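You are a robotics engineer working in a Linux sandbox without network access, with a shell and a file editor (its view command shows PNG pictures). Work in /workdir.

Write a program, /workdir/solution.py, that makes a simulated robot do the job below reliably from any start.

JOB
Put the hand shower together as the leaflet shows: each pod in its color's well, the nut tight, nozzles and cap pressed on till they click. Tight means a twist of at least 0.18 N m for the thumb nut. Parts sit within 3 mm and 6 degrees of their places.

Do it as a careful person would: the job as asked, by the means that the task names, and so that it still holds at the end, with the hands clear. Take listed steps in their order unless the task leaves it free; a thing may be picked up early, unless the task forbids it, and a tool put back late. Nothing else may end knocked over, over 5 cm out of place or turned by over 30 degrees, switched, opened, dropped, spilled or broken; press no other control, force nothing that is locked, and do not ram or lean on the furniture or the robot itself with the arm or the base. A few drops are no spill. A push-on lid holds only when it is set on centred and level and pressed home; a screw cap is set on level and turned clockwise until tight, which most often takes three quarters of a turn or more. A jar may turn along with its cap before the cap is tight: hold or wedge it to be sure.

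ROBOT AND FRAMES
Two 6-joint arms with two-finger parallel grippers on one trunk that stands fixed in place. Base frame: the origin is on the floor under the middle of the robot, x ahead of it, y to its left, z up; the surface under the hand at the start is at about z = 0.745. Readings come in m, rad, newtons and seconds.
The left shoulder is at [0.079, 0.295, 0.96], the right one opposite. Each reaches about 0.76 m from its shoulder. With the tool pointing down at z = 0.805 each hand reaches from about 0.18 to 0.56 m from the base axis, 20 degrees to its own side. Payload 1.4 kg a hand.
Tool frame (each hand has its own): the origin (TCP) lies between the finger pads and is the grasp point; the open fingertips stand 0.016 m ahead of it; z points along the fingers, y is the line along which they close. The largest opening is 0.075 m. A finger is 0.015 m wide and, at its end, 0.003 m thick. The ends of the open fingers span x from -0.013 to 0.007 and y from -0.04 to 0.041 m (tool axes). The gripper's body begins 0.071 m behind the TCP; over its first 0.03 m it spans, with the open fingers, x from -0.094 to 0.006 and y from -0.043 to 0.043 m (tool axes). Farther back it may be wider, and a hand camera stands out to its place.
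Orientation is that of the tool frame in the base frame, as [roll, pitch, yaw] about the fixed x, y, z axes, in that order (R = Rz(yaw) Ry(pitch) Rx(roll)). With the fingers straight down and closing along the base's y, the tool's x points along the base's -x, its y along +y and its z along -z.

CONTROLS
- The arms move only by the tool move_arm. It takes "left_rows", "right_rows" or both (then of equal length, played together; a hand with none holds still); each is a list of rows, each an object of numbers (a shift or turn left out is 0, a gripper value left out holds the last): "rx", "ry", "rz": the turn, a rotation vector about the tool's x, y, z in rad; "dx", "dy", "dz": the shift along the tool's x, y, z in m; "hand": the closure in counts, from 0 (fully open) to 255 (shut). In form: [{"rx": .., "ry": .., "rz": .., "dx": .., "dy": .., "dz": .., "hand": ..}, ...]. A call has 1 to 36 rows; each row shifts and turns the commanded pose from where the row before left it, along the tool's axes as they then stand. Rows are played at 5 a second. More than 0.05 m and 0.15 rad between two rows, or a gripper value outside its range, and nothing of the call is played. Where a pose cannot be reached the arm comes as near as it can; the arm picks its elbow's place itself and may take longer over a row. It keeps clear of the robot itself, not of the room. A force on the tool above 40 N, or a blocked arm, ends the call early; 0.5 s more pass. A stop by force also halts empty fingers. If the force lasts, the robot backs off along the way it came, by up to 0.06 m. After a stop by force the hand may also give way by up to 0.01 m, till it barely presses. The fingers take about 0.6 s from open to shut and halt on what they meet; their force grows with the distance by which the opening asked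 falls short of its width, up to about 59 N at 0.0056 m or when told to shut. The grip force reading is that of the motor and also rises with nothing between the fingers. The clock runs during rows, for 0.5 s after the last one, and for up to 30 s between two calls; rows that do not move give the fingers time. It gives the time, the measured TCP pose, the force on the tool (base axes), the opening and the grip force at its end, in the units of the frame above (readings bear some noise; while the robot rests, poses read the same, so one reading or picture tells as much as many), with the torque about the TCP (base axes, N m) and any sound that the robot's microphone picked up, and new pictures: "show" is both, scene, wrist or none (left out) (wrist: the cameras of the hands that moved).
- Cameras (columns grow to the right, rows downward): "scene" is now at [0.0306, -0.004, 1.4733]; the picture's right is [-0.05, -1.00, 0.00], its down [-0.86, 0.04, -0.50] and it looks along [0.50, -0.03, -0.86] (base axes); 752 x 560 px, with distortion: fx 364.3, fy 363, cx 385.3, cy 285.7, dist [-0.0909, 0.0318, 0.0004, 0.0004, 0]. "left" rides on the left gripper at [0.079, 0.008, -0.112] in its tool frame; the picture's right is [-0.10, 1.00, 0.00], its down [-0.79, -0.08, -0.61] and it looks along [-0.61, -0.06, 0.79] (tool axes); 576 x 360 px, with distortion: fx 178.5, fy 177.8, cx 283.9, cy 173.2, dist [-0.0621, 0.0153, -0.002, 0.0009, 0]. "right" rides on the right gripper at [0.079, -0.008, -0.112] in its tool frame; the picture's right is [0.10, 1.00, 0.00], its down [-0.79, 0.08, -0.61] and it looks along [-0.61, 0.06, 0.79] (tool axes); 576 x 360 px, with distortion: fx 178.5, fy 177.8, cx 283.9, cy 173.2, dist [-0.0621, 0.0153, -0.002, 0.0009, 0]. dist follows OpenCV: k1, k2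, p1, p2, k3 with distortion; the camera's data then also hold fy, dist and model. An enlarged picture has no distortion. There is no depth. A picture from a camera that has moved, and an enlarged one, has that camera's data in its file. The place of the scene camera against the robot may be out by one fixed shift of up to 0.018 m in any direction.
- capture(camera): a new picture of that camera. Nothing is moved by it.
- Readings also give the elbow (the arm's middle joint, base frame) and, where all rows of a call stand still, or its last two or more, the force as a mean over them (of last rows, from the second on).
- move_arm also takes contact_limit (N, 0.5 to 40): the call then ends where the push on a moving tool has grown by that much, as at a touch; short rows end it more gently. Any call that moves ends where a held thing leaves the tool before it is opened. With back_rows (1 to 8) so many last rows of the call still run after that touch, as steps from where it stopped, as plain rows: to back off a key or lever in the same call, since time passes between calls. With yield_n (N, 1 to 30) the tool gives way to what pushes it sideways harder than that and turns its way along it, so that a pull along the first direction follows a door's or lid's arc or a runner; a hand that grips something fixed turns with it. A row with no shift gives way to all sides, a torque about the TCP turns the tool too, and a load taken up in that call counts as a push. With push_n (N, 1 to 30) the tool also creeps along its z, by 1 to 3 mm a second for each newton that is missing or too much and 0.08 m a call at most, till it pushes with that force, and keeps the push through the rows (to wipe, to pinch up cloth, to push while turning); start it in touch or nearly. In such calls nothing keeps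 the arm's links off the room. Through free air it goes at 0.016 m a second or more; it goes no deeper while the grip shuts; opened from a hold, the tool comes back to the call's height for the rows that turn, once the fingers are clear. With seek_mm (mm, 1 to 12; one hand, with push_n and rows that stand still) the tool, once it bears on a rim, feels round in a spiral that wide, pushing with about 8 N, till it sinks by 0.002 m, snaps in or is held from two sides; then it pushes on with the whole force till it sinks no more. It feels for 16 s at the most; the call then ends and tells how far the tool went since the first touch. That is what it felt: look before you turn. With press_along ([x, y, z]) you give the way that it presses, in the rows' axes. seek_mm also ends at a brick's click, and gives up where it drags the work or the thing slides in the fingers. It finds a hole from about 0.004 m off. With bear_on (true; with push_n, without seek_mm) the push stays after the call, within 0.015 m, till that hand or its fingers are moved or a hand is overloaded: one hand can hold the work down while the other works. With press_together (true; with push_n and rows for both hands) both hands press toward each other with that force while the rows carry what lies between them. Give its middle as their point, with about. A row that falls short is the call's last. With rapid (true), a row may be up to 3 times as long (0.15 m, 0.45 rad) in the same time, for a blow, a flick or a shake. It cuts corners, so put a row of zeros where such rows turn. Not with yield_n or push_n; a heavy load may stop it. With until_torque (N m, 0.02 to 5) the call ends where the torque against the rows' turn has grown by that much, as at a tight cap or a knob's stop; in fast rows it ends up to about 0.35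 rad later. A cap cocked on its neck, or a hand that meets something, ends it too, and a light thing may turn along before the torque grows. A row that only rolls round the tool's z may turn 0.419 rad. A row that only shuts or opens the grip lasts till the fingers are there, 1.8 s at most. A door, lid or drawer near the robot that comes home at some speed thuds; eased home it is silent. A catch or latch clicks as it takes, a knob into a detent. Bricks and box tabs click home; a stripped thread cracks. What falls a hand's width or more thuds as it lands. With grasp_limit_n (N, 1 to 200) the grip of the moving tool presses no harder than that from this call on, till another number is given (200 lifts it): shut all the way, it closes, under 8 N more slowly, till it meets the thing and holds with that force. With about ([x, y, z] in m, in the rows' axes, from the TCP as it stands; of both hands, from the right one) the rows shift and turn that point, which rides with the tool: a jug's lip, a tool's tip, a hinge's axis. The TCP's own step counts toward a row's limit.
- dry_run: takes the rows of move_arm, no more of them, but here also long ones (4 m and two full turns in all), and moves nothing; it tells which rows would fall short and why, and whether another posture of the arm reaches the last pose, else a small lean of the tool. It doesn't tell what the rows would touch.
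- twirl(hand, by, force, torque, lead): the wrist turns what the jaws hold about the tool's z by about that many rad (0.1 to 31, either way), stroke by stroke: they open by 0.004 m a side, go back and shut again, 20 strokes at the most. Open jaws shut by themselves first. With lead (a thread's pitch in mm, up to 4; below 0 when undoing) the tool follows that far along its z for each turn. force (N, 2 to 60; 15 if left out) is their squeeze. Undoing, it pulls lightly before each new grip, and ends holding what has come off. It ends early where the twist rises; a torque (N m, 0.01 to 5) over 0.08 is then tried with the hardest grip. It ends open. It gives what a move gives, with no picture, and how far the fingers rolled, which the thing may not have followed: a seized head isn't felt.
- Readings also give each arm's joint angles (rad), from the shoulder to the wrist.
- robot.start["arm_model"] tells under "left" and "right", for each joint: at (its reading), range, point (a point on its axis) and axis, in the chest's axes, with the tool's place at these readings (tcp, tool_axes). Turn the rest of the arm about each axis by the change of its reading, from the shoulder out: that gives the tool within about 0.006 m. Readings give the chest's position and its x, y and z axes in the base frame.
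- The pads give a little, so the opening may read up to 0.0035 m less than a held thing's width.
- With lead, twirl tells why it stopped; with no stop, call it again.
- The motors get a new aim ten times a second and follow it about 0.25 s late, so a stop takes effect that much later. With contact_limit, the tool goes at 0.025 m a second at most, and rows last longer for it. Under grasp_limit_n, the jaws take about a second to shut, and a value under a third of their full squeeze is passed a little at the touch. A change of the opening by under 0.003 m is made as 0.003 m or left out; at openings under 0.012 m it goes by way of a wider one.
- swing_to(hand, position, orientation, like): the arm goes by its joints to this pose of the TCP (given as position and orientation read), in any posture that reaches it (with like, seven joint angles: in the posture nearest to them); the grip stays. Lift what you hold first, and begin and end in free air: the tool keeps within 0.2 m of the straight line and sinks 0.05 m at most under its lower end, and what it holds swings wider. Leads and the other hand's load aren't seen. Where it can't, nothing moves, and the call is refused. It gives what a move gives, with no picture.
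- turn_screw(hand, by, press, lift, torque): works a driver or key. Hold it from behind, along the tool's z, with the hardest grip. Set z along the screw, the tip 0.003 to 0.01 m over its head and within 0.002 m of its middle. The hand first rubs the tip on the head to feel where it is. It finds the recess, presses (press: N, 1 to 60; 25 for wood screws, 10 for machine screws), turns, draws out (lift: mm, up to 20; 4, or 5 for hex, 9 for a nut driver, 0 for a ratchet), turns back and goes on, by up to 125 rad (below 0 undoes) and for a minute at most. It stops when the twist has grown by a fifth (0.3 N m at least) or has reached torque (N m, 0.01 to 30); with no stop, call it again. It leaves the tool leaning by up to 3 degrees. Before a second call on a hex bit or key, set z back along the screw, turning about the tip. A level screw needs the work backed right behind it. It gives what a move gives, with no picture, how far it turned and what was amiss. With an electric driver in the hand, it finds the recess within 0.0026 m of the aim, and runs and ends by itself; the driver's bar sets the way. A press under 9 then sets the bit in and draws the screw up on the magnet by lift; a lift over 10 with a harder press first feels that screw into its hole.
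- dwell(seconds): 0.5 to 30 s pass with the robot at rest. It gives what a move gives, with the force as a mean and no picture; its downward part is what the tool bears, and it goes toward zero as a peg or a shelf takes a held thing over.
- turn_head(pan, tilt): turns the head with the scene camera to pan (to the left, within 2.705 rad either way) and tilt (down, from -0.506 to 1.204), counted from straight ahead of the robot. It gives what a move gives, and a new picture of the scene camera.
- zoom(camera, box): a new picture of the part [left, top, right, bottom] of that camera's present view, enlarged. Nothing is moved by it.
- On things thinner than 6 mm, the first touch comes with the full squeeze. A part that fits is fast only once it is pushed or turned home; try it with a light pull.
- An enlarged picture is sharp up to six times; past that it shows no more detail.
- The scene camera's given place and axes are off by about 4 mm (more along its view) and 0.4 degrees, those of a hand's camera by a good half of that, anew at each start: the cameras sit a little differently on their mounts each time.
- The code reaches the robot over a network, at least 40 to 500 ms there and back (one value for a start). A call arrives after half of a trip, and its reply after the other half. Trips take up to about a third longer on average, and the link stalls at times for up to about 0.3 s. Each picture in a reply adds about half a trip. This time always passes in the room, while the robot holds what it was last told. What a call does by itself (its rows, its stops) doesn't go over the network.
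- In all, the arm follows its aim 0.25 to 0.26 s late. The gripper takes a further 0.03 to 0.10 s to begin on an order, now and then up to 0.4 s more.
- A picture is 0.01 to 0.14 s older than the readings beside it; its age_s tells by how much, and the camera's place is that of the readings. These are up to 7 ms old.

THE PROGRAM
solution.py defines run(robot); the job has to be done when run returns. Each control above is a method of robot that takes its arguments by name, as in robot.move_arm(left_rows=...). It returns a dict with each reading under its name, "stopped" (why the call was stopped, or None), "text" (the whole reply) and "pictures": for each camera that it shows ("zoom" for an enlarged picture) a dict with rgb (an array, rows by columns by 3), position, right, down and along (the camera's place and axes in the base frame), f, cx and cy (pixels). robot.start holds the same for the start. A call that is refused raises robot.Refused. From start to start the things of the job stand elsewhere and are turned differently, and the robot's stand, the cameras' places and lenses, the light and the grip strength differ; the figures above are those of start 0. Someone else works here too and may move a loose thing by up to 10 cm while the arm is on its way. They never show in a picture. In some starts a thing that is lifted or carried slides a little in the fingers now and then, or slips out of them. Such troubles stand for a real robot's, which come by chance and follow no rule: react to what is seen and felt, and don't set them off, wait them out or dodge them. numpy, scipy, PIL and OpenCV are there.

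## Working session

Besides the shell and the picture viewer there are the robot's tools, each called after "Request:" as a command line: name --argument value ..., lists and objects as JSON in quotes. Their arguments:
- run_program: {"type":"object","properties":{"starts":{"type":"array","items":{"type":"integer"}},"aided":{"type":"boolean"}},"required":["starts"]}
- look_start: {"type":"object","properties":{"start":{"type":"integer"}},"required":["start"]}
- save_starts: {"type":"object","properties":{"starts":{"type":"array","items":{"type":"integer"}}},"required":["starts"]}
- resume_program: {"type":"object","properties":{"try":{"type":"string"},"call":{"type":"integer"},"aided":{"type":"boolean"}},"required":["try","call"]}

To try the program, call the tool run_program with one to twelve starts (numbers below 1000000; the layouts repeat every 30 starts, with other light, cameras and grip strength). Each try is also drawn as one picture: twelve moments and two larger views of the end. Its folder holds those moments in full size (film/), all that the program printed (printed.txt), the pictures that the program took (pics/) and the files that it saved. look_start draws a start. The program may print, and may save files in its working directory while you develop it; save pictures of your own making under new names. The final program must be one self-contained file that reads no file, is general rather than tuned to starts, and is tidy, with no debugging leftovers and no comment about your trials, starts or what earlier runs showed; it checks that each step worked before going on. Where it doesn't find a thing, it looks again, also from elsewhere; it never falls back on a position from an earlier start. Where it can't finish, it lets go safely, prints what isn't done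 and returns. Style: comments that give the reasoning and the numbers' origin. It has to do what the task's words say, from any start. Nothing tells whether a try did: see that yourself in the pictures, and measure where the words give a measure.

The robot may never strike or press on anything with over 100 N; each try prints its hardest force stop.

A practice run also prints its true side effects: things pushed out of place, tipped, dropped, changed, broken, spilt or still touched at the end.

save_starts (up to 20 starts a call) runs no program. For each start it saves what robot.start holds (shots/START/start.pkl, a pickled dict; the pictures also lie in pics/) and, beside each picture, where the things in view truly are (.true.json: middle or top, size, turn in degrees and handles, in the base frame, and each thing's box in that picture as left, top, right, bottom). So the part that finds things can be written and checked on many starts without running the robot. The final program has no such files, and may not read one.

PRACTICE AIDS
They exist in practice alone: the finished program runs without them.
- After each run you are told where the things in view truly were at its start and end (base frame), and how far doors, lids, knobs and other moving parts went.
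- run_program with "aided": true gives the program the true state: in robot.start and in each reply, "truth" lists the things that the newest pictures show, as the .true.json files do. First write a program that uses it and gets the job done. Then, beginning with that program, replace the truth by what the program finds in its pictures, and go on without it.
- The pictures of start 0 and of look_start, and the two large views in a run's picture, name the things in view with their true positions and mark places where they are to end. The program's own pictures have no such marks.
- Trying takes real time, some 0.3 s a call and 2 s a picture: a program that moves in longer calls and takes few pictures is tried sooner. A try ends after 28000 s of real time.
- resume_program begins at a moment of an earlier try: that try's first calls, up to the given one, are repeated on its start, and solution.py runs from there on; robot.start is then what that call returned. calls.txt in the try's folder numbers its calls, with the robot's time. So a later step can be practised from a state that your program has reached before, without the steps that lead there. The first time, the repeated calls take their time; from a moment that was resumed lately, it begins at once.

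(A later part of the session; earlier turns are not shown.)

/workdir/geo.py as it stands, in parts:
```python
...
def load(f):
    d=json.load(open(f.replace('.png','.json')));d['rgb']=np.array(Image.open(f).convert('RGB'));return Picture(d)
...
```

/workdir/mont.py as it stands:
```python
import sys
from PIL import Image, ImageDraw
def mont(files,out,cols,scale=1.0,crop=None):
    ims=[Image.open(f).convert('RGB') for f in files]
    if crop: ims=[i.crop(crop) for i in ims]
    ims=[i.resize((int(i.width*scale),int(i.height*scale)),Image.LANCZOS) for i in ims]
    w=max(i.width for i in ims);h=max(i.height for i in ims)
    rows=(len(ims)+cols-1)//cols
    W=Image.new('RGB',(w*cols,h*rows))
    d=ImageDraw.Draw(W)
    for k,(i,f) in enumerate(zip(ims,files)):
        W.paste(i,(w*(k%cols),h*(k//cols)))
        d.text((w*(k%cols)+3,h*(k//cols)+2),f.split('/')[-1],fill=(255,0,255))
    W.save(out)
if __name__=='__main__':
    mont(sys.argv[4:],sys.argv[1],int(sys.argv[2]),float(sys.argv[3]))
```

```bash
cd /workdir && cat parts/10_base.py parts/20_shapes.py
```

```text
"""Assemble the hand shower with two soft, sticky arms."""
import itertools
from dataclasses import dataclass

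import cv2
import numpy as np
from scipy.spatial import ConvexHull
from scipy.spatial.transform import Rotation

MM = 1e-3
DEG = np.pi / 180
UP = np.array([0.0, 0.0, 1.0])
TABLE = 0.745                         # height of the table top, from the task
DOWN = np.diag([-1.0, 1.0, -1.0])     # tool axes with the fingers straight down


class Trouble(Exception):
    """A step did not work; it may be tried again after a fresh look."""


class Hopeless(Exception):
    """The job cannot be finished."""


# ---------------------------------------------------------------- rigid motions

def turn(vector):
    return Rotation.from_rotvec(vector).as_matrix()


def turn_vector(matrix):
    return Rotation.from_matrix(matrix).as_rotvec()


def frame(place=(0, 0, 0), axes=np.eye(3)):
    pose = np.eye(4)
    pose[:3, :3], pose[:3, 3] = axes, place
    return pose


def inverse(pose):
    return frame(-pose[:3, :3].T @ pose[:3, 3], pose[:3, :3].T)


def apply(pose, points):
    return np.asarray(points) @ pose[:3, :3].T + pose[:3, 3]


def shifted(pose, shift):
    return frame(pose[:3, 3] + shift, pose[:3, :3])


def standing(xy, yaw=0.0, height=0.0):
    """Pose of an upright thing whose foot is `height` above the table."""
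    return frame((xy[0], xy[1], TABLE + height), turn(UP * yaw))


def ray(angle):
    return np.array([np.cos(angle), np.sin(angle)])


def bearing(vector):
    return float(np.arctan2(vector[1], vector[0]))


def wrap(angle, period=2 * np.pi):
    return (angle + period / 2) % period - period / 2


def lean(pose):
    """Angle between a pose's z axis and the vertical."""
    return float(np.arccos(np.clip(pose[2, 2], -1, 1)))


def norm(vector):
    return float(np.linalg.norm(vector))


# ---------------------------------------------------------------- the parts' shapes

class Shape:
    """Edges that a camera can see on a thing, and the solids that hide edges.

    Given in mm, z up from the thing's foot. tubes: (x, y, inner r, outer r, z0, z1);
    circles: (x, y, r, z); walls, whose outlines are edges: (x, y, r, z0, z1); lines: two ends.
    """

    def __init__(self, tubes=(), circles=(), walls=(), lines=()):
        self.tubes = np.array(tubes, float).reshape(-1, 6)
        self.circles = np.array(circles, float).reshape(-1, 4)
        self.walls = np.array(walls, float).reshape(-1, 5)
        self.lines = np.array(lines, float).reshape(-1, 2, 3)

    def __add__(self, other):
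        return Shape(*(np.concatenate([getattr(self, field), getattr(other, field)])
                       for field in ('tubes', 'circles', 'walls', 'lines')))

    def moved(self, x, y, z):
        return Shape(self.tubes + (x, y, 0, 0, z, z), self.circles + (x, y, 0, z),
                     self.walls + (x, y, 0, z, z), self.lines + (x, y, z))

    def edges(self, eye):
        """Points (m) and directions along the edges that are in sight from `eye`."""
        points, directions = [], []
        for x, y, radius, z in self.circles:
            count = int(np.clip(6 * radius, 10, 170))
            round_ = ray(np.arange(count) * 2 * np.pi / count).T
            points.append(np.c_[(x, y) + radius * round_, np.full(count, z)])
            directions.append(np.c_[-round_[:, 1], round_[:, 0], np.zeros(count)])
        lines = list(self.lines)
        for x, y, radius, z0, z1 in self.walls:
            away = eye[:2] / MM - (x, y)
            if norm(away) > 1.2 * radius:
                for angle in bearing(away) + np.arccos(radius / norm(away)) * np.array([1, -1]):
                    lines.append(np.c_[np.tile((x, y) + radius * ray(angle), (2, 1)), (z0, z1)])
        for start, end in lines:
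            count = max(2, int(norm(end - start) / 1.6))
            points.append(start + (np.arange(count)[:, None] + 0.5) / count * (end - start))
            directions.append(np.tile((end - start) / norm(end - start), (count, 1)))
        points, directions = np.vstack(points) * MM, np.vstack(directions)
        seen = ~self.hides(eye, points)
        return points[seen], directions[seen]

    def hides(self, eye, points, grow=-0.2):
        """Which points lie behind a solid; it is shrunk a little so as not to hide its own edges."""
        points, sight = points / MM, (eye - points) / MM
        rise = np.where(np.abs(sight[:, 2]) < 1e-6, 1e-6, sight[:, 2])
        flat = sight[:, :2]
        hidden = np.zeros(len(points), bool)
        for x, y, inner, outer, z0, z1 in self.tubes:
            ends = (np.array([[z0 - grow], [z1 + grow]]) - points[:, 2]) / rise
            enter, leave = np.maximum(ends.min(0), 0), np.minimum(ends.max(0), 1)
            offset = points[:, :2] - (x, y)
            nearest = -(offset * flat).sum(1) / ((flat * flat).sum(1) + 1e-9)
            along = np.array([np.clip(nearest, enter, np.maximum(enter, leave)), enter, leave])
            radius = np.linalg.norm(offset + along[..., None] * flat, axis=2)
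            hidden |= (leave > enter) & (radius[0] < outer + grow) & (radius.max(0) > inner - grow)
        return hidden


def square(half, z):
    corners = [(half, half, z), (-half, half, z), (-half, -half, z), (half, -half, z)]
    return [(corners[i - 1], corners[i]) for i in range(4)]


# Sizes in mm, measured by fitting these shapes to enlarged pictures of the parts.
# The body's x axis runs along its handle.
FLOOR, RIM, WELL_TOP, POST_TOP, ROD_TOP = 9.0, 24.0, 15.0, 66.0, 76.0
WELLS = [29 * ray(angle * DEG) for angle in (90, 210, 330)]
HOLES = [35 * ray(angle * DEG) for angle in (0, 90, 180, 270)]

BODY = Shape(
    tubes=[(0, 0, 50, 55, 0, RIM), (0, 0, 0, 55, 0, FLOOR), (0, 0, 0, 4.2, 0, POST_TOP),
           (0, 0, 0, 3, 0, ROD_TOP)] + [(x, y, 15, 17, FLOOR, WELL_TOP) for x, y in WELLS],
    circles=[(0, 0, 55, RIM), (0, 0, 50, RIM), (0, 0, 50, FLOOR)]
    + [(x, y, r, z) for x, y in WELLS for r, z in ((17, WELL_TOP), (15, WELL_TOP), (17, FLOOR))],
    walls=[(0, 0, 3, POST_TOP, ROD_TOP - 1)],
    lines=square(4, POST_TOP)
    + [((x, y, FLOOR), (x, y, POST_TOP)) for x in (-4, 4) for y in (-4, 4)])
POD = Shape(tubes=[(0, 0, 0, 14, 0, 26)], circles=[(0, 0, 14, 26), (0, 0, 14, 0)],
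            walls=[(0, 0, 14, 0, 26)])
RING = Shape(tubes=[(0, 0, 45.5, 55, 5, 19), (0, 0, 45.5, 49.5, 0, 19)],
             circles=[(0, 0, 55, 19), (0, 0, 45.5, 19), (0, 0, 55, 5), (0, 0, 45.5, 0)],
             walls=[(0, 0, 55, 5, 19)])
SPREADER = Shape(tubes=[(0, 0, 6.2, 44.5, 0, 3), (0, 0, 6.2, 9.6, 0, 17)],
                 circles=[(0, 0, 44.5, 3), (0, 0, 9.6, 17), (0, 0, 6.2, 17), (0, 0, 9.6, 3)],
                 walls=[(0, 0, 9.6, 3, 17)])
ROTOR = Shape(tubes=[(0, 0, 10.4, 23.6, 0, 13)],
              circles=[(0, 0, 23.6, 13), (0, 0, 13.6, 13), (0, 0, 10.4, 13), (0, 0, 23.6, 0),
                       (0, 0, 10.4, 0)],
              walls=[(0, 0, 23.6, 0, 13)])
FACE = Shape(tubes=[(0, 0, 0, 55, 0, 17), (0, 0, 0, 54, 0, 18), (0, 0, 0, 13, 0, 29.5)],
             circles=[(0, 0, 54, 18), (0, 0, 55, 0), (0, 0, 13, 29.5), (0, 0, 13, 18)]
             + [(x, y, 9, 18) for x, y in HOLES],
             walls=[(0, 0, 55, 0, 17)], lines=square(4.25, 29.5))
NUT = Shape(tubes=[(0, 0, 0, 13.3, 0, 12), (0, 0, 0, 8, 0, 18)],
            circles=[(0, 0, 13.3, 12), (0, 0, 13.3, 0), (0, 0, 8, 18), (0, 0, 8, 12),
                     (0, 0, 3.3, 18)],
            walls=[(0, 0, 13.3, 0, 12)])
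NOZZLE = Shape(tubes=[(0, 0, 0, 11, 6, 15), (0, 0, 0, 8, 0, 16)],
               circles=[(0, 0, 11, 15), (0, 0, 11, 6)], walls=[(0, 0, 11, 6, 15)])
CAP = Shape(tubes=[(0, 0, 0, 12.5, 0, 11.5)], circles=[(0, 0, 12.5, 11.5), (0, 0, 12.5, 0)],
            walls=[(0, 0, 12.5, 0, 11.5)])


@dataclass(frozen=True)
class Kind:
    """What is known of a sort of part; lengths in mm."""
    name: str
    shape: Shape
    radius: float        # of its footprint
    height: float
    width: float         # between the pads
    tip: float           # height of the fingertips above its foot when it is gripped
    seat: float = 0.0    # height of its foot above the table once it is fitted
    entries: tuple = ()  # heights above the seat at which it passes into something narrow
    offset: float = 0.0  # from its axis to where it is gripped


SHOWER = Kind('body', BODY, 55, ROD_TOP, 8, 30)
PODS = [Kind(colour + ' pod', POD, 14, 26, 28, 12, FLOOR, (WELL_TOP - FLOOR,))
        for colour in ('white', 'black', 'orange')]
SPACER = Kind('spacer ring', RING, 55, 19, 9.5, 8, RIM - 5, (5,), 50.25)
PLATE = Kind('spreader plate', SPREADER, 44.5, 17, 19.2, 6, 35, (ROD_TOP - 35, POST_TOP - 35))
WHEEL = Kind('rotor', ROTOR, 23.6, 13, 47.2, 3, 38, (14,))
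FRONT = Kind('face plate', FACE, 55, 29.5, 26, 20.5, 38, (23, 13))
THUMB = Kind('thumb nut', NUT, 13.6, 18, 26.6, 3, 67.5, (8.5,))
SPRAY = Kind('nozzle', NOZZLE, 11, 17, 22, 8, 50, (6,))
COVER = Kind('cap', CAP, 12.5, 15, 25, 2.5, 79.5, (6,))


class Part:
    """A loose part, or the body: where it stands and, once fitted, where in the body."""

    def __init__(self, kind, xy, yaw=0.0):
        self.kind, self.xy, self.yaw = kind, np.array(xy, float), yaw
        self.slot = None

    @property
    def pose(self):
        return standing(self.xy, self.yaw)


class Fingers:
    """The two fingers at a given opening, in the tool frame (mm).

    Each is a triangular plate, 3 mm thick at its tip. The outline was triangulated from the
    hand camera at several openings. Rows: z, x of the edge toward the camera, x of the far
    edge, thickness.
    """
    SECTIONS = np.array([(15.5, 6.5, 5, 2.5), (12, 6.8, -2.5, 3), (-14, 8.3, -28, 7),
                         (-45, 10, -58, 17), (-66, 11, -94, 25)])

    def __init__(self, opening):
        self.half = opening / MM / 2

    def corners(self, side, sections=SECTIONS):
        return np.array([(x, side * (self.half + y), z) for z, near, far, thick in sections
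                         for x in (near, far) for y in (0, thick)]) * MM

    def pieces(self):
        """Corner points of convex pieces; the last is the gripper's body (from the task)."""
        body = np.array(list(itertools.product((-94, 10), (-62, 62), (-66, -100)))) * MM
        return [self.corners(side, self.SECTIONS[rows]) for side in (1, -1)
                for rows in (slice(0, 3), slice(2, 5))] + [body]

    def hides(self, eye, points):
        hidden = np.zeros(len(points), bool)
        for piece in self.pieces():
            planes = ConvexHull(piece).equations
            outside = points @ planes[:, :3].T + planes[:, 3]
            rate = (eye - points) @ planes[:, :3].T
            crossing = -outside / np.where(np.abs(rate) < 1e-9, 1e-9, rate)
            enter = np.where(rate < 0, crossing, 0).max(1).clip(0)
            hidden |= enter < np.where(rate >= 0, crossing, 1).min(1).clip(max=1)
        return hidden

    def outline(self):
        """The edges by which the open fingers stand out against the table."""
        lines = []
        for side in (1, -1):
            outer = [(near, side * (self.half + thick), z) for z, near, _, thick in self.SECTIONS]
            inner = [(far, side * self.half, z) for z, _, far, _ in self.SECTIONS]
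            end = (outer[0][0], side * (self.half + 0.4), outer[0][2])
            lines += [(outer[0], outer[2]), (outer[2], outer[3]), (outer[0], end), (end, inner[1]),
                      (inner[1], inner[2])]
        return Shape(lines=lines)

    def skin(self, camera):
        """Points over the hand's underside, the camera's housing included, for clearances."""
        z = np.r_[15.5, 12, np.arange(6, -67, -8)]
        near, far, thick = (np.interp(-z, -self.SECTIONS[:, 0], self.SECTIONS[:, i])
                            for i in (1, 2, 3))
        points = [np.c_[near + share * (far - near), side * (self.half + out * thick), z]
                  for side in (1, -1) for share in (0, 0.33, 0.67, 1) for out in (0, 1)]
        points.append([(x, y, -68) for x in np.linspace(-94, 6, 6) for y in np.linspace(-43, 43, 5)])
        housing = np.array(list(itertools.product((-13, 0, 13), (-13, 0, 13), (-26, 0)))) * MM
        return np.vstack([np.vstack(points) * MM, apply(camera, housing)])
```

```bash
cd /workdir && cat parts/30_vision.py src/xlib.py
```

```text
# ---------------------------------------------------------------- fitting shapes to pictures

@dataclass
class Match:
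    """Result of a fit: the unknowns, their covariance, and the share of edges that were found."""
    x: np.ndarray
    cov: np.ndarray
    quality: float
    count: int


class Lens:
    """A camera's place (as given) and its projection."""

    def __init__(self, data):
        axes = np.c_[data['right'], data['down'], data['along']]
        self.pose = frame(data['position'], Rotation.from_matrix(axes).as_matrix())
        self.focal = np.array([data['f'], data.get('fy', data['f'])])
        self.centre = np.array([data['cx'], data['cy']])
        self.bend = np.array(data.get('dist', np.zeros(5)))[:2]
        self.size = np.array(data['rgb'].shape[1::-1])

    def project(self, points):
        """Pixels of points given in the camera's frame."""
        flat = points[..., :2] / np.maximum(points[..., 2:], 0.01)
        spread = np.minimum((flat * flat).sum(-1, keepdims=True), 4)
        return self.centre + flat * self.focal * (1 + spread * (self.bend[0] + self.bend[1] * spread))

    def inside(self, pixels, border=3):
        return ((pixels > border) & (pixels < self.size - 1 - border)).all(-1)

    def box(self, points):
        """Zoom box round points (camera frame): the picture's shape, six times at the most."""
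        pixels = self.project(points)
        low, high = pixels.min(0), pixels.max(0)
        size = self.size * np.clip(((high - low) / self.size).max(), 1 / 6, 0.98)
        corner = np.clip((low + high - size) / 2, 0, self.size - size)
        return [float(value) for value in (*corner, *(corner + size))]


class Picture(Lens):
    """A picture with its edge maps."""

    def __init__(self, data):
        super().__init__(data)
        self.rgb = np.asarray(data['rgb'], np.float32)
        smooth = cv2.GaussianBlur(self.rgb, (0, 0), 1.0)
        self.slopes = [cv2.Sobel(smooth, cv2.CV_32F, 1 - axis, axis, scale=1 / 8) for axis in (0, 1)]
        xx, yy, xy = ((self.slopes[a] * self.slopes[b]).sum(2) for a, b in ((0, 0), (1, 1), (0, 1)))
        # Most pixels show flat surfaces, so the typical slope measures the grain.
        self.faint = max(1.5, 2.2 * float(np.sqrt(np.percentile(xx + yy, 40))))
        # Edge direction as a doubled angle; its length saturates at 1 for clear edges.
        self.grain = np.dstack([xx - yy, 2 * xy]) / (xx + yy + (1.5 * self.faint) ** 2)[..., None]

    @staticmethod
    def sample(image, pixels):
        pixels = pixels.astype(np.float32).reshape(len(pixels), -1, 2)
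        return cv2.remap(image, pixels[..., 0], pixels[..., 1], cv2.INTER_LINEAR,
                         borderMode=cv2.BORDER_REPLICATE)

    def trace(self, pose, points, directions):
        """Pixels of edge points and the edges' normals in the picture."""
        pixels = self.project(apply(pose, points))
        tangent = self.project(apply(pose, points + 0.1 * MM * directions)) - pixels
        tangent /= np.linalg.norm(tangent, axis=1, keepdims=True) + 1e-12
        return pixels, np.c_[tangent[:, 1], -tangent[:, 0]]

    def shifts(self, pixels, normals, reach, grain, count):
        """The shifts of up to `reach` pixels under which most edges line up, with their scores."""
        doubled = np.c_[normals[:, 0] ** 2 - normals[:, 1] ** 2, 2 * normals[:, 0] * normals[:, 1]]
        cells = np.round(pixels).astype(int)
        low, high = cells.min(0), cells.max(0) + 1
        template = np.zeros((high[1] - low[1], high[0] - low[0], 2), np.float32)
        np.add.at(template, (cells[:, 1] - low[1], cells[:, 0] - low[0]), doubled / len(cells))
        padded = np.pad(grain, ((reach, reach), (reach, reach), (0, 0)))
        window = padded[low[1]:high[1] + 2 * reach, low[0]:high[0] + 2 * reach]
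        score = cv2.GaussianBlur(cv2.matchTemplate(window, template, cv2.TM_CCORR), (0, 0), 1.0)
        rows, columns = np.nonzero(score >= cv2.dilate(score, np.ones((7, 7))))
        best = np.argsort(-score[rows, columns])[:count]
        return [(score[rows[i], columns[i]], np.array([columns[i], rows[i]]) - reach) for i in best]

    def nearest_edges(self, pixels, normals, reach):
        """Offset along each normal to the likeliest edge within `reach`, and its clearness (0..1)."""
        steps = np.arange(-reach - 0.5, reach + 0.6, 0.5)
        line = pixels[:, None] + steps[:, None] * normals[:, None]
        across, down = (self.sample(slope, line) for slope in self.slopes)
        nx, ny = normals[:, 0, None, None], normals[:, 1, None, None]
        slope = np.linalg.norm(across * nx + down * ny, axis=2)
        askew = np.linalg.norm(across * ny - down * nx, axis=2)
        clear = slope ** 2 / (slope ** 2 + 3 * askew ** 2 + self.faint ** 2)
        peak = (slope[:, 1:-1] >= slope[:, :-2]) & (slope[:, 1:-1] > slope[:, 2:])
        merit = peak * (clear * slope ** 0.25 * np.exp(-(steps / reach) ** 2))[:, 1:-1]
        row, best = np.arange(len(pixels)), merit.argmax(1) + 1
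        before, top, after = slope[row, best - 1], slope[row, best], slope[row, best + 1]
        between = 0.25 * (before - after) / np.minimum(before - 2 * top + after, -1e-6)
        return steps[best] + between.clip(-0.5, 0.5), clear[row, best] * (merit.max(1) > 0)

    def fit(self, shape, pose_of, cov, hidden=None, blind=None, starts=3):
        """Fit a shape to the picture.

        pose_of(x) is the shape's pose in the camera's frame for the unknowns x, which are
        expected near 0 with covariance `cov`. hidden(pose, points) tells which edge points other
        things cover; `blind` marks pixels whose edges belong to other things.
        """
        prior = np.linalg.inv(cov)
        sigma = np.sqrt(np.diag(cov))
        blind = np.zeros(self.size[::-1], np.float32) if blind is None else blind

        def edges(x, border=3):
            pose = pose_of(x)
            points, directions = shape.edges(inverse(pose)[:3, 3])
            pixels, normals = self.trace(pose, points, directions)
            keep = self.inside(pixels, border)
            if hidden is not None:
                keep &= ~hidden(pose, points)
            return points[keep], pixels[keep], normals[keep]

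        def motion(x, points):
            """How the pixels move with each unknown: points x 2 x unknowns."""
            here = self.project(apply(pose_of(x), points))
            return np.dstack([self.project(apply(pose_of(x + step), points)) - here
                              for step in np.diag(sigma * 0.01)]) / (sigma * 0.01)

        def refine(x):
            for reach in (5, 3.5, 2.5, 2):
                points, pixels, normals = edges(x)
                if len(points) < 12:
                    return Match(x, cov, 0.0, 0)
                offset, clear = self.nearest_edges(pixels, normals, reach)
                usable = self.sample(blind, pixels + offset[:, None] * normals)[:, 0] < 0.5
                rates = np.einsum('pk,pku->pu', normals, motion(x, points))
                step = np.zeros(len(x))
                for _ in range(4):
                    miss = offset - rates @ step
                    # Neighbouring edge points err alike, so each counts as if good to 1.3 px only.
                    weight = usable * clear / (1 + (miss / (0.35 * reach)) ** 2) ** 2 / 1.3 ** 2
                    normal = prior + (rates.T * weight) @ rates
                    step = np.linalg.solve(normal, (rates.T * weight) @ offset - prior @ x)
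                x = x + step
            found = (usable * clear * np.exp(-(miss / 1.2) ** 2)).sum()
            return Match(x, np.linalg.inv(normal), found / max(usable.sum(), 12), int(usable.sum()))

        zero = np.zeros(len(cov))
        points, pixels, normals = edges(zero)
        if len(points) < 12:
            return Match(zero, cov, 0.0, 0)
        # Coarse search: over shifts in the picture, at several distances from the camera.
        middle = points.mean(0, keepdims=True)
        moves = motion(zero, middle)[0]
        depth = np.array([norm(apply(pose_of(step), middle)) - norm(apply(pose_of(zero), middle))
                          for step in np.diag(sigma * 0.01)]) / (sigma * 0.01)
        view = np.vstack([moves, depth])
        spread = view @ cov @ view.T
        gain = cov @ view.T @ np.linalg.inv(spread)
        reach = int(np.clip(3.5 * np.sqrt(np.linalg.eigvalsh(spread[:2, :2]).max()), 4, 130))
        depth_step = 3.0 * norm(apply(pose_of(zero), middle)) / np.ptp(pixels, axis=0).max() * 1.5
        layers = int(min(3, round(2.5 * np.sqrt(spread[2, 2]) / depth_step)))
        grain = self.grain * (1 - blind[..., None])
        guesses = []
        for distance in depth_step * np.arange(-layers, layers + 1):
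            _, pixels, normals = edges(gain @ (0, 0, distance))
            if len(pixels) >= 12:
                for score, shift in self.shifts(pixels, normals, reach, grain, starts):
                    guess = gain @ (*shift, distance)
                    guesses.append((score - 0.004 * guess @ prior @ guess, guess))
        guesses.sort(key=lambda item: -item[0])
        matches = [refine(guess) for _, guess in guesses[:starts]]
        return max(matches, key=lambda match: match.quality - 0.003 * match.x @ prior @ match.x)

import numpy as np, time, pickle
from scipy.spatial.transform import Rotation as Rot
np.set_printoptions(precision=4, suppress=True, linewidth=200)
DOWN=np.diag([-1.,1,-1])
def rz(a): return Rot.from_euler('z',a).as_matrix()
def ry(a): return Rot.from_euler('y',a).as_matrix()
def pose(r,h): return np.array(r[h+'_position']), Rot.from_euler('xyz',r[h+'_orientation']).as_matrix()
def rows_between(p0,R0,p1,R1,step=0.02,astep=0.1,n=None):
    rv=Rot.from_matrix(R0.T@R1).as_rotvec()
    n=n or max(1,int(np.ceil(max(np.linalg.norm(p1-p0)/step,np.linalg.norm(rv)/astep))))
    rows=[];R=R0
    for i in range(n):
        d=R.T@(p1-p0)/n
        rows.append(dict(dx=d[0],dy=d[1],dz=d[2],rx=rv[0]/n,ry=rv[1]/n,rz=rv[2]/n))
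        R=R@Rot.from_rotvec(rv/n).as_matrix()
    return rows
BASE={'left':np.array([0.06,0.3]),'right':np.array([0.06,-0.3])}
class X:
    def __init__(s,robot):
        s.r=robot; s.cmd={h:pose(robot.start,h) for h in BASE}; s.log=[]; s.n=0; s.last=robot.start
    def ori(s,h,p,tilt=0,roll=0):
        az=np.arctan2(*(p[:2]-BASE[h])[::-1])
        return rz(az+np.radians(roll))@ry(-np.radians(tilt))@DOWN
    def swing(s,h,p,R):
        p=np.array(p,float)
        s.last=s.r.swing_to(hand=h,position=list(p),orientation=list(Rot.from_matrix(R).as_euler('xyz'))); s.cmd[h]=(p,R); return s.last
    def go(s,h,p,R=None,step=0.02,hand=None,**kw):
        p=np.array(p,float); R=s.cmd[h][1] if R is None else R
        rows=rows_between(*s.cmd[h],p,R,step)
        if hand is not None: rows[0]['hand']=hand
        for i in range(0,len(rows),36): s.last=s.r.move_arm(**{h+'_rows':rows[i:i+36]},**kw)
        s.cmd[h]=(p,R)
        if s.last['stopped']: print('STOP',s.last['stopped'])
        return s.last
    def grip(s,h,c,**kw):
        s.last=s.r.move_arm(**{h+'_rows':[{'hand':c}]},**kw); return s.last
    def pic(s,cam,tag,box=None):
        r=s.r.zoom(camera=cam,box=[float(b) for b in box]) if box is not None else s.r.capture(camera=cam)
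        p=r['pictures']['zoom' if box is not None else cam]
        s.log.append(dict(tag=tag,cam=cam,pic=p,state={k:v for k,v in s.last.items() if k not in('pictures','text')},truth=r.get('truth'),cmd=dict(s.cmd)))
        return p
    def save(s): pickle.dump(s.log,open('log.pkl','wb'))
def proj(c,P):
    d=np.asarray(P)-c['position']; x=d@c['right']/(d@c['along']); y=d@c['down']/(d@c['along'])
    k=c.get('dist',np.zeros(5)); r2=x*x+y*y; g=1+k[0]*r2+k[1]*r2*r2
    return np.array([c['cx']+c['f']*x*g,c['cy']+c['f']*y*g])
def boxat(uv,w,h): return [uv[0]-w/2,uv[1]-h/2,uv[0]+w/2,uv[1]+h/2]
def expm(v): return Rot.from_rotvec(v).as_matrix()
def logm(R): return Rot.from_matrix(R).as_rotvec()
class Chain:
    USED=[0,1,3,4,5,6]
    def __init__(s,m,chest):
        s.at=np.array(m['at'])[s.USED]; s.range=np.array(m['range'])[s.USED]
        s.point=np.array(m['point'])[s.USED]+chest; s.axis=np.array(m['axis'])[s.USED]
        s.axis/=np.linalg.norm(s.axis,axis=1)[:,None]
        s.tcp=np.array(m['tcp'])+chest; s.R=Rot.from_matrix(np.array(m['tool_axes']).T).as_matrix()
    def fk(s,q):
        A=np.eye(3);t=np.zeros(3);ax=[];pt=[]
        Qs=expm(s.axis*(q-s.at)[:,None])
        for i in range(6):
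            ax.append(A@s.axis[i]);pt.append(A@s.point[i]+t)
            t=t+A@(s.point[i]-Qs[i]@s.point[i]);A=A@Qs[i]
        p=A@s.tcp+t;ax=np.array(ax)
        return p,A@s.R,np.r_[np.cross(ax,p-np.array(pt)).T,ax.T]
    def ik(s,p,R,q):
        q=np.array(q,float)
        for i in range(40):
            a,B,J=s.fk(q);e=np.r_[p-a,logm(R@B.T)]
            if np.abs(e).max()<1e-6: break
            d=np.linalg.solve(J.T@J+1e-6*np.eye(6),J.T@e); q=np.clip(q+d*min(1,0.5/np.abs(d).max()),*s.range.T)
        return q
```

View /workdir/start0/pics/000_scene.png

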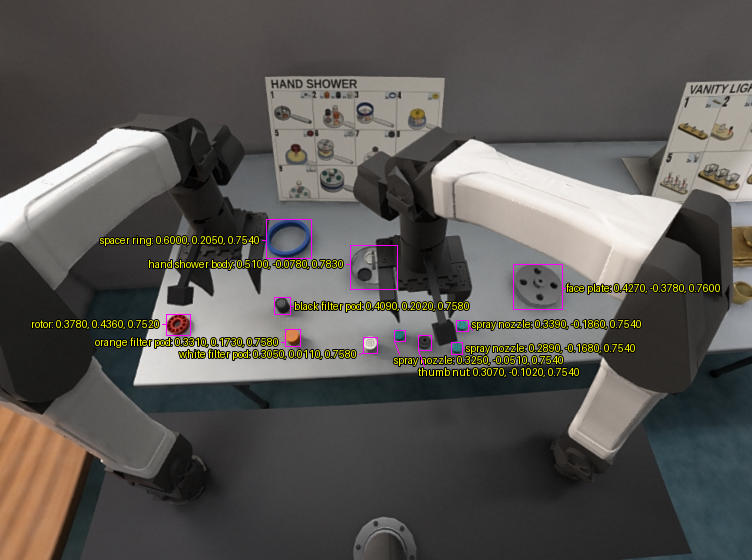

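```bash
cd /workdir && cat solution.py geo.py py; ls v; ls runs/004_start4/pics | head -50; cat shots/4/pics/000_scene.true.json | head -c 2500
```

```text
import numpy as np, time, pickle
from scipy.spatial.transform import Rotation as Rot
np.set_printoptions(precision=4, suppress=True, linewidth=200)
DOWN=np.diag([-1.,1,-1])
def rz(a): return Rot.from_euler('z',a).as_matrix()
def ry(a): return Rot.from_euler('y',a).as_matrix()
def pose(r,h): return np.array(r[h+'_position']), Rot.from_euler('xyz',r[h+'_orientation']).as_matrix()
def rows_between(p0,R0,p1,R1,step=0.02,astep=0.1,n=None):
    rv=Rot.from_matrix(R0.T@R1).as_rotvec()
    n=n or max(1,int(np.ceil(max(np.linalg.norm(p1-p0)/step,np.linalg.norm(rv)/astep))))
    rows=[];R=R0
    for i in range(n):
        d=R.T@(p1-p0)/n
        rows.append(dict(dx=d[0],dy=d[1],dz=d[2],rx=rv[0]/n,ry=rv[1]/n,rz=rv[2]/n))
        R=R@Rot.from_rotvec(rv/n).as_matrix()
    return rows
BASE={'left':np.array([0.06,0.3]),'right':np.array([0.06,-0.3])}
class X:
    def __init__(s,robot):
        s.r=robot; s.cmd={h:pose(robot.start,h) for h in BASE}; s.log=[]; s.n=0; s.last=robot.start
    def ori(s,h,p,tilt=0,roll=0):
        az=np.arctan2(*(p[:2]-BASE[h])[::-1])
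        return rz(az+np.radians(roll))@ry(-np.radians(tilt))@DOWN
    def swing(s,h,p,R):
        p=np.array(p,float)
        s.last=s.r.swing_to(hand=h,position=list(p),orientation=list(Rot.from_matrix(R).as_euler('xyz'))); s.cmd[h]=(p,R); return s.last
    def go(s,h,p,R=None,step=0.02,hand=None,**kw):
        p=np.array(p,float); R=s.cmd[h][1] if R is None else R
        rows=rows_between(*s.cmd[h],p,R,step)
        if hand is not None: rows[0]['hand']=hand
        for i in range(0,len(rows),36): s.last=s.r.move_arm(**{h+'_rows':rows[i:i+36]},**kw)
        s.cmd[h]=(p,R)
        if s.last['stopped']: print('STOP',s.last['stopped'])
        return s.last
    def grip(s,h,c,**kw):
        s.last=s.r.move_arm(**{h+'_rows':[{'hand':c}]},**kw); return s.last
    def pic(s,cam,tag,box=None):
        r=s.r.zoom(camera=cam,box=[float(b) for b in box]) if box is not None else s.r.capture(camera=cam)
        p=r['pictures']['zoom' if box is not None else cam]
        s.log.append(dict(tag=tag,cam=cam,pic=p,state={k:v for k,v in s.last.items() if k not in('pictures','text')},truth=r.get('truth'),cmd=dict(s.cmd)))
        return p
    def save(s): pickle.dump(s.log,open('log.pkl','wb'))
def proj(c,P):
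    d=np.asarray(P)-c['position']; x=d@c['right']/(d@c['along']); y=d@c['down']/(d@c['along'])
    k=c.get('dist',np.zeros(5)); r2=x*x+y*y; g=1+k[0]*r2+k[1]*r2*r2
    return np.array([c['cx']+c['f']*x*g,c['cy']+c['f']*y*g])
def boxat(uv,w,h): return [uv[0]-w/2,uv[1]-h/2,uv[0]+w/2,uv[1]+h/2]
def expm(v): return Rot.from_rotvec(v).as_matrix()
def logm(R): return Rot.from_matrix(R).as_rotvec()
class Chain:
    USED=[0,1,3,4,5,6]
    def __init__(s,m,chest):
        s.at=np.array(m['at'])[s.USED]; s.range=np.array(m['range'])[s.USED]
        s.point=np.array(m['point'])[s.USED]+chest; s.axis=np.array(m['axis'])[s.USED]
        s.axis/=np.linalg.norm(s.axis,axis=1)[:,None]
        s.tcp=np.array(m['tcp'])+chest; s.R=Rot.from_matrix(np.array(m['tool_axes']).T).as_matrix()
    def fk(s,q):
        A=np.eye(3);t=np.zeros(3);ax=[];pt=[]
        Qs=expm(s.axis*(q-s.at)[:,None])
        for i in range(6):
            ax.append(A@s.axis[i]);pt.append(A@s.point[i]+t)
            t=t+A@(s.point[i]-Qs[i]@s.point[i]);A=A@Qs[i]
        p=A@s.tcp+t;ax=np.array(ax)
        return p,A@s.R,np.r_[np.cross(ax,p-np.array(pt)).T,ax.T]
    def ik(s,p,R,q):
        q=np.array(q,float)
        for i in range(40):
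            a,B,J=s.fk(q);e=np.r_[p-a,logm(R@B.T)]
            if np.abs(e).max()<1e-6: break
            d=np.linalg.solve(J.T@J+1e-6*np.eye(6),J.T@e); q=np.clip(q+d*min(1,0.5/np.abs(d).max()),*s.range.T)
        return q
def run(robot):
    x=X(robot); T=robot.start['truth']; sc=robot.start['pictures']['scene']
    def thing(n,i=0): return [t for t in T if n in t['name']][i]
    h='left'
    x.swing('right',[0.2,-0.5,0.97],x.ori('right',np.array([0.2,-0.5])))
    def shot(tag,c,size):
        x.last=robot.move_arm(left_rows=[{},{}]); p,R=pose(x.last,h)
        cam=dict(position=p+R@[0.079,0.008,-0.112],right=R@[-0.1,0.995,0],down=R@[-0.785,-0.08,-0.612],along=R@[-0.61,-0.06,0.79],f=178.5,cx=284,cy=173)
        w=178*size/np.linalg.norm(c-cam['position'])
        x.pic(h,tag,boxat(proj(cam,c),w*1.6,w))
    for name in ('spreader','ring'):
        c=np.array(thing(name)['centre'])
        for roll in (0,45,90,-45,-90):
            R=x.ori(h,c,0,roll); p=c+[0,0,0.075]-R[:,0]*0.02
            try: x.swing(h,p+[0,0,0.02],R)
            except robot.Refused: continue
            x.go(h,p); shot(f'{name} roll{roll}',c,0.15)
            if roll==0 and name=='spreader':
                for d in ([.03,0,0],[-.03,0,0],[0,.03,0],[0,-.03,0],[0,0,.03],[0,0,-.02]):
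                    x.go(h,p+d); shot(f'{name} at{d}',c,0.15); x.go(h,p); shot(f'{name} from{d}',c,0.15)
                for g in (0,128,255):
                    x.grip(h,g); x.pic(h,f'finger{g}'); x.pic(h,f'fingerz{g}',boxat((284,173),192,120))
                x.grip(h,0)
    for k,(yaw,g) in enumerate(((-90,255),(0,0))):
        p=np.array([0.3,0.1,1.05]); R=rz(-1.3)@ry(-np.radians(90))@DOWN@rz(np.radians(yaw+30))
        x.swing(h,p,R); x.grip(h,g); x.last=robot.move_arm(left_rows=[{},{}]); x.pic('scene',f'side{k}',boxat(proj(sc,p-0.07*R[:,2]),240,180))
    x.save()
import sys,json,pickle; sys.path.insert(0,'src')
from vision import *
from PIL import Image
from scipy.optimize import least_squares
np.set_printoptions(precision=3, suppress=True, linewidth=200)
def load(f):
    d=json.load(open(f.replace('.png','.json')));d['rgb']=np.array(Image.open(f).convert('RGB'));return Picture(d)
def draw(pic,shape,T,sc=1,im=None,col=(0,255,0)):
    eye=inv(T)[:3,3];P,D,I=shape.edges(eye);v=~shape.hides(eye,P)
    if im is None: im=cv2.resize(np.clip(255*(pic.rgb/255.)**0.7,0,255).astype(np.uint8),None,fx=sc,fy=sc,interpolation=cv2.INTER_CUBIC)
    for u in (pic.project(apply(T,P[v]))+.5)*sc-.5: cv2.circle(im,tuple(int(round(a*16)) for a in u),12,col,-1,cv2.LINE_AA,4)
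    return im
def geofit(views,build,par,free,Ls=(10,6,4,3,2,2),rot=None,mask=None):
    """views: list of [pic,T(cam<-part)]; rot[i]: 0 yaw only, 1 all"""
    par=dict(par)
    for L in Ls:
        obs=[];sh=build(**par)
        for k,(pic,T) in enumerate(views):
            eye=inv(T)[:3,3];P,D,I=sh.edges(eye);cnt=list(np.bincount(I));v=~sh.hides(eye,P)
            uv=pic.project(apply(T,P));t=pic.project(apply(T,P+1e-4*D))-uv;t/=np.linalg.norm(t,axis=1)[:,None];n=np.c_[t[:,1],-t[:,0]]
            o,g=search(pic,uv,n,L);v&=(g>0.02)&(uv>3).all(1)&(uv<(pic.w-3,pic.h-3)).all(1)
            if mask: v&=mask(k,uv)
            obs.append((cnt,v,n,uv+o[:,None]*n,np.sqrt(np.minimum(g/0.1,1))))
        def un(x):
            p=dict(par);p.update({n:par[n]+x[i] for i,n in enumerate(free)});Ts=[]
            for k,(pic,T) in enumerate(views):
                y=x[len(free)+6*k:][:6];Ts.append(T@frame(y[:3]*MM*([1,1,1] if rot and rot[k] else [1,1,0]),expm(y[3:]*0.02*([1,1,1] if rot and rot[k] else [0,0,1]))))
            return p,Ts
        def f(x):
            p,Ts=un(x);sh=build(**p);r=[0.01*x]
            for (pic,_),T,(cnt,v,n,m,w) in zip(views,Ts,obs):
                P,D,I=sh.edges(inv(T)[:3,3],cnt);r.append((((pic.project(apply(T,P))-m)*n).sum(1)*w)[v])
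            return np.concatenate(r)
        r=least_squares(f,np.zeros(len(free)+6*len(views)),loss='cauchy',f_scale=L/5,max_nfev=15)
        par,Ts=un(r.x)
        for v,T in zip(views,Ts): v[1]=T
    print({k:round(float(v),2) for k,v in par.items()},'med',np.median(np.abs(r.fun)).round(2))
    return par
def place(pic,p,yaw=0): return inv(pic.pose)@frame(p,expm([0,0,np.radians(yaw)]))
def onplane(pic,uv,z):
    d=pic.pose[:3,:3]@np.r_[(np.array(uv)-pic.c)/pic.f,1];o=pic.pose[:3,3];return o+d*(z-o[2])/d[2]
def tile(ims,cols,out):
    h=max(i.shape[0] for i in ims);w=max(i.shape[1] for i in ims);W=np.zeros((h*((len(ims)+cols-1)//cols),w*cols,3),np.uint8)
    for k,i in enumerate(ims): W[h*(k//cols):,w*(k%cols):][:i.shape[0],:i.shape[1]]=i
    Image.fromarray(W).save(out)
#!/bin/bash
PYTHONPATH=/workdir:/workdir/src:$PYTHONPATH OMP_NUM_THREADS=1 OPENBLAS_NUM_THREADS=1 exec python3 "$@"
a.png
b.png
m0.png
m1.png
m2.png
000_left.json
000_left.png
000_right.json
000_right.png
000_scene.json
000_scene.png
001_zoom.json
001_zoom.png
002_zoom.json
002_zoom.png
003_zoom.json
003_zoom.png
004_zoom.json
004_zoom.png
005_zoom.json
005_zoom.png
006_zoom.json
006_zoom.png
007_zoom.json
007_zoom.png
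008_zoom.json
008_zoom.png
009_zoom.json
009_zoom.png
010_zoom.json
010_zoom.png
011_zoom.json
011_zoom.png
012_zoom.json
012_zoom.png
013_zoom.json
013_zoom.png
014_zoom.json
014_zoom.png
{"time_s": 0.0, "things": [{"name": "hand shower body", "centre": [0.559, -0.088, 0.783], "size": [0.259, 0.11, 0.076], "yaw": -96.0, "tilt": 0, "foot_top_z": [0.745, 0.821], "box": [345, 296, 463, 341]}, {"name": "white filter pod", "centre": [0.447, 0.175, 0.758], "size": [0.028, 0.028, 0.026], "yaw": 75.0, "tilt": 0, "foot_top_z": [0.745, 0.771], "box": [271, 362, 288, 380]}, {"name": "black filter pod", "centre": [0.347, -0.023, 0.758], "size": [0.028, 0.028, 0.026], "yaw": 151.0, "tilt": 0, "foot_top_z": [0.745, 0.771], "box": [373, 402, 389, 421]}, {"name": "orange filter pod", "centre": [0.366, 0.034, 0.758], "size": [0.028, 0.028, 0.026], "yaw": 61.0, "tilt": 0, "foot_top_z": [0.745, 0.771], "box": [342, 395, 358, 414]}, {"name": "spacer ring", "centre": [0.576, 0.172, 0.754], "size": [0.109, 0.109, 0.019], "yaw": -127.0, "tilt": 0, "foot_top_z": [0.745, 0.764], "box": [260, 298, 312, 342]}, {"name": "spreader plate", "centre": [0.4, 0.288, 0.754], "size": [0.086, 0.086, 0.017], "yaw": -154.0, "tilt": 0, "foot_top_z": [0.745, 0.762], "box": [198, 378, 245, 421]}, {"name": "rotor", "centre": [0.515, 0.309, 0.752], "size": [0.046, 0.046, 0.014], "yaw": -78.0, "tilt": 0, "foot_top_z": [0.745, 0.758], "box": [208, 337, 233, 359]}, {"name": "face plate", "centre": [0.571, -0.405, 0.76], "size": [0.11, 0.11, 0.03], "yaw": -28.0, "tilt": 0, "foot_top_z": [0.745, 0.775], "box": [514, 286, 565, 328]}, {"name": "spray nozzle", "centre": [0.42, 0.083, 0.754], "size": [0.022, 0.022, 0.017], "yaw": -26.0, "tilt": 0, "foot_top_z": [0.745, 0.762], "box": [319, 375, 331, 387]}, {"name": "spray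 nozzle", "centre": [0.393, -0.257, 0.754], "size": [0.022, 0.022, 0.017], "yaw": -145.0, "tilt": 0, "foot_top_z": [0.745, 0.762], "box": [491, 375, 503, 387]}, {"name": "spray nozzle", "centre": [0.4, -0.206, 0.754], "size": [0.022, 0.022, 0.017], "yaw": 70.0, "tilt": 0, "foot_top_z": [0.745, 0.762], "box": [465, 374, 477, 386]}, {"name": "spray nozzle", "centre": [0.406, -0.332, 0.754], "size": [0.022, 0.022, 0.017], "yaw": 138.0, "tilt": 0, "foot_top_z": [0.745, 0.762], "box": [525, 366, 537, 378]}, {"name": "thumb nut", "centre": [0.456, -0.246, 0.754], "size": [0.027, 0.027, 0.018], "yaw": 124.0, "tilt": 0, "foot_top_z": [0.745, 0.763], "box": [476, 348, 491, 362]}, {"name": "center cap", "centre": [0.443, -0.094, 0.752], "size": [0.025, 0.025, 0.015], "yaw": 124.0, "tilt": 0, "foot_top_z": [0.745, 0.76], "box": [406, 359, 419, 373]}, {"name": "glass shade", "centre": [0
```

```bash
cd /workdir && ls runs/004_start4/pics/*zoom.png | wc -l && python3 mont.py v/m0.png 5 0.42 $(ls runs/004_start4/pics/*zoom.png | head -25)
```

```text
14
```

View /workdir/v/m0.png

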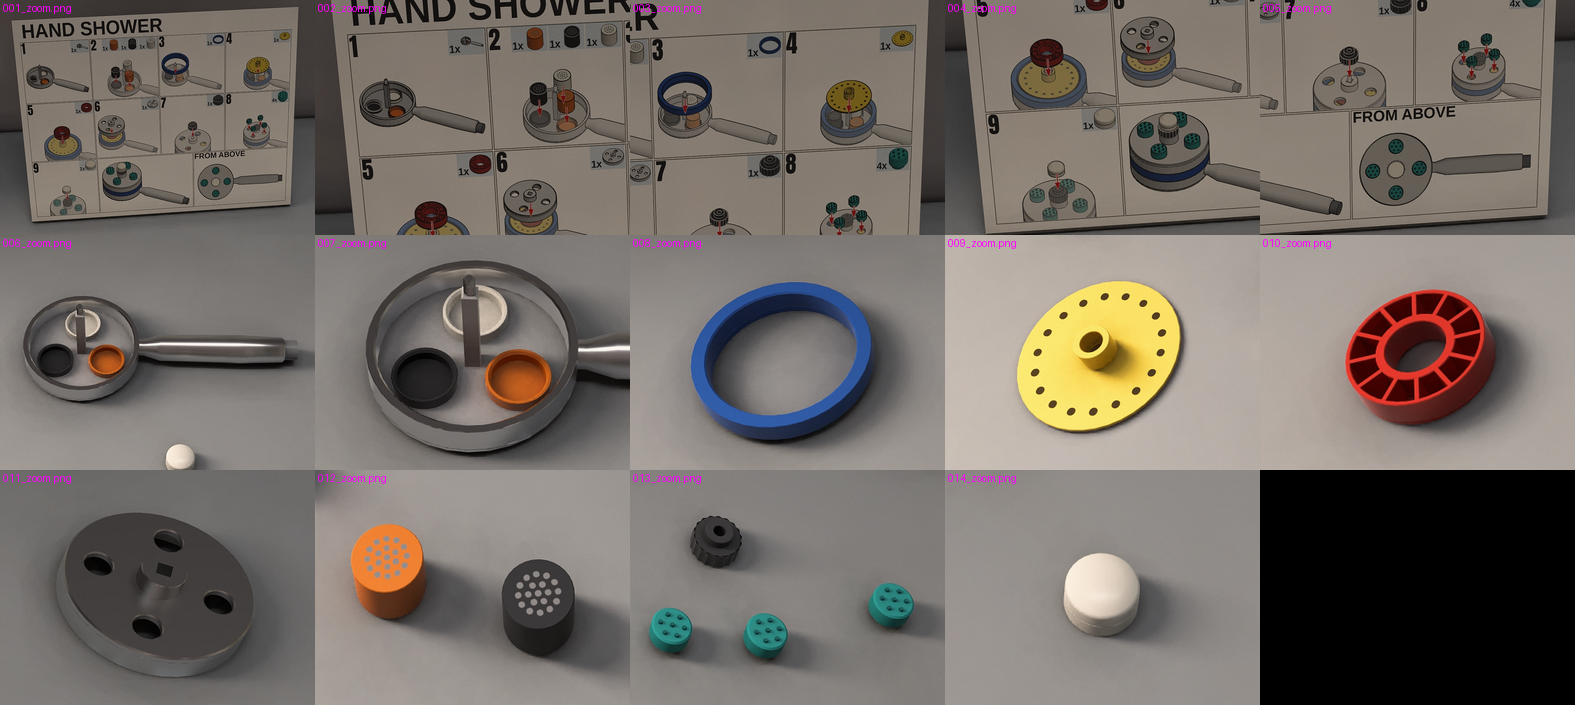

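```bash
cd /workdir && head -12 runs/008_start5/calls.txt | cut -c1-200; ./py -c "
import pickle,numpy as np
np.set_printoptions(precision=4,suppress=True,linewidth=200)
s=pickle.load(open('shots/4/start.pkl','rb'))
print([k for k in s])
for h in ('left','right'):
    m=s['arm_model'][h]
    for k,v in m.items(): print(h,k,np.array(v).tolist() if k in('at','range','tcp') else np.array(v))
print({k:v for k,v in s['pictures']['left'].items() if k!='rgb'})
import json,glob
for i in range(30):
    t=json.load(open(f'shots/{i}/pics/000_scene.true.json'))['things']
    b=[x for x in t if 'body' in x['name']]; l=[x for x in t if 'leaflet' in x['name']]
    print(i,[(x['centre'][:2],x['yaw']) for x in b],[(x['centre'][:2],x['yaw']) for x in l],len(t), min(x['centre'][0] for x in t))
"
```

```text
1 2.1 s swing_to
2 3.3 s swing_to
3 4.5 s move_arm
4 5.8 s move_arm
5 6.1 s zoom
6 7.5 s move_arm
7 8.8 s move_arm
8 9.1 s zoom
9 10.6 s move_arm
10 11.8 s move_arm
11 12.1 s zoom
12 13.5 s move_arm
['stopped', 'text', 'clock', 'left_position', 'left_orientation', 'left_force', 'left_wrist_torque', 'left_width', 'left_grip_force', 'left_joint angles', 'left_elbow', 'right_position', 'right_orientation', 'right_force', 'right_wrist_torque', 'right_width', 'right_grip_force', 'right_joint angles', 'right_elbow', 'chest position', 'chest axes', 'head pan, tilt', 'pictures', 'arm_model']
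left at [-0.50039, 0.09599, 0.0, 1.76208, 1.2877, 1.58266, -0.48887]
left range [[-2.58309, 3.01942], [-1.53589, 2.05949], [0.0, 0.0], [0.03491, 3.05433], [-1.53589, 1.53589], [0.03491, 3.10669], [-2.05949, 2.05949]]
left point [[ 0.06    0.3    -0.0409]
 [ 0.0776  0.3096  0.    ]
 [ 0.0776  0.3096  0.    ]
 [ 0.0998  0.3217  0.2628]
 [ 0.3208  0.4426  0.2509]
 [ 0.3552  0.4614  0.1768]
 [ 0.3202  0.4427  0.1416]]
left axis [[ 0.      0.     -1.    ]
 [-0.4797  0.8774  0.    ]
 [ 0.      0.      0.    ]
 [-0.4797  0.8774  0.    ]
 [-0.4797  0.8774  0.    ]
 [ 0.8774  0.4797 -0.0041]
 [ 0.0093 -0.0085  0.9999]]
left slides [False False False False False False False]
left tcp [0.275, 0.4434, 0.011]
left tool_axes [[-0.9999 -0.0114  0.0092]
 [-0.0113  0.9999  0.0086]
 [-0.0093  0.0085 -0.9999]]
right at [-0.65502, 0.07889, 0.0, 1.60099, 1.45822, 1.58144, -0.6449]
right range [[-2.58309, 3.01942], [-1.53589, 2.05949], [0.0, 0.0], [0.03491, 3.05433], [-1.53589, 1.53589], [0.03491, 3.10669], [-2.05949, 2.05949]]
right point [[ 0.06   -0.3    -0.0409]
 [ 0.0759 -0.3122  0.    ]
 [ 0.0759 -0.3122  0.    ]
 [ 0.0924 -0.3248  0.2632]
 [ 0.2907 -0.4772  0.2962]
 [ 0.3222 -0.5014  0.2223]
 [ 0.2907 -0.4777  0.1869]]
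right axis [[ 0.      0.      1.    ]
 [ 0.6092  0.793   0.    ]
 [ 0.      0.      0.    ]
 [ 0.6092  0.793   0.    ]
 [ 0.6092  0.793   0.    ]
 [-0.793   0.6092 -0.0036]
 [-0.0036 -0.0106 -0.9999]]
right slides [False False False False False False False]
right tcp [0.2463, -0.4787, 0.056]
right tool_axes [[-0.9999  0.0102  0.0035]
 [ 0.0102  0.9999 -0.0106]
 [-0.0036 -0.0106 -0.9999]]
{'position': array([0.1965, 0.4489, 1.0839]), 'right': array([0.0859, 0.9963, 0.0079]), 'down': array([ 0.7935, -0.0732,  0.6041]), 'along': array([ 0.6024, -0.0456, -0.7969]), 'f': 178.5, 'cx': 283.9, 'cy': 173.2, 'fy': 177.8, 'dist': array([-0.0621,  0.0153, -0.002 ,  0.0009,  0.    ]), 'model': 'radial', 'age_s': 0.03}
0 [([0.51, -0.078], -82.0)] [] 14 0.289
1 [([0.52, -0.07], 96.0)] [] 14 0.297
2 [([0.515, -0.021], -84.0)] [] 14 0.251
3 [([0.576, 0.008], -91.0)] [] 16 0.299
4 [([0.559, -0.088], -96.0)] [] 15 0.347
5 [([0.466, -0.054], -99.0)] [([0.667, -0.038], -92.0)] 15 0.243
6 [([0.545, -0.064], -79.0)] [] 14 0.37
7 [([0.498, -0.218], -88.0)] [] 14 0.283
8 [([0.549, -0.041], 84.0)] [] 14 0.289
9 [([0.462, -0.106], -99.0)] [] 14 0.247
10 [([0.506, -0.032], 95.0)] [] 14 0.303
11 [([0.54, -0.004], -85.0)] [] 16 0.338
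12 [([0.555, -0.039], -84.0)] [] 14 0.4
13 [([0.556, -0.128], -84.0)] [] 14 0.346
14 [([0.543, -0.168], -98.0)] [] 14 0.344
15 [([0.628, -0.197], -86.0)] [] 14 0.344
16 [([0.476, -0.092], -95.0)] [] 14 0.304
17 [([0.492, -0.144], 70.0)] [] 14 0.289
18 [([0.513, -0.092], -56.0)] [] 14 0.288
19 [([0.536, -0.056], -87.0)] [] 14 0.288
20 [([0.551, 0.004], -88.0)] [] 16 0.398
21 [([0.479, 0.037], -87.0)] [] 16 0.265
22 [([0.619, -0.142], -93.0)] [] 15 0.354
23 [([0.48, -0.043], -93.0)] [] 14 0.294
24 [([0.5, -0.14], 94.0)] [] 14 0.263
25 [([0.546, 0.057], -76.0)] [] 14 0.368
26 [([0.524, -0.146], -87.0)] [] 14 0.291
27 [([0.518, -0.031], -85.0)] [] 16 0.318
28 [([0.595, -0.135], 71.0)] [] 15 0.368
29 [([0.56, -0.093], -97.0)] [] 13 0.334
```

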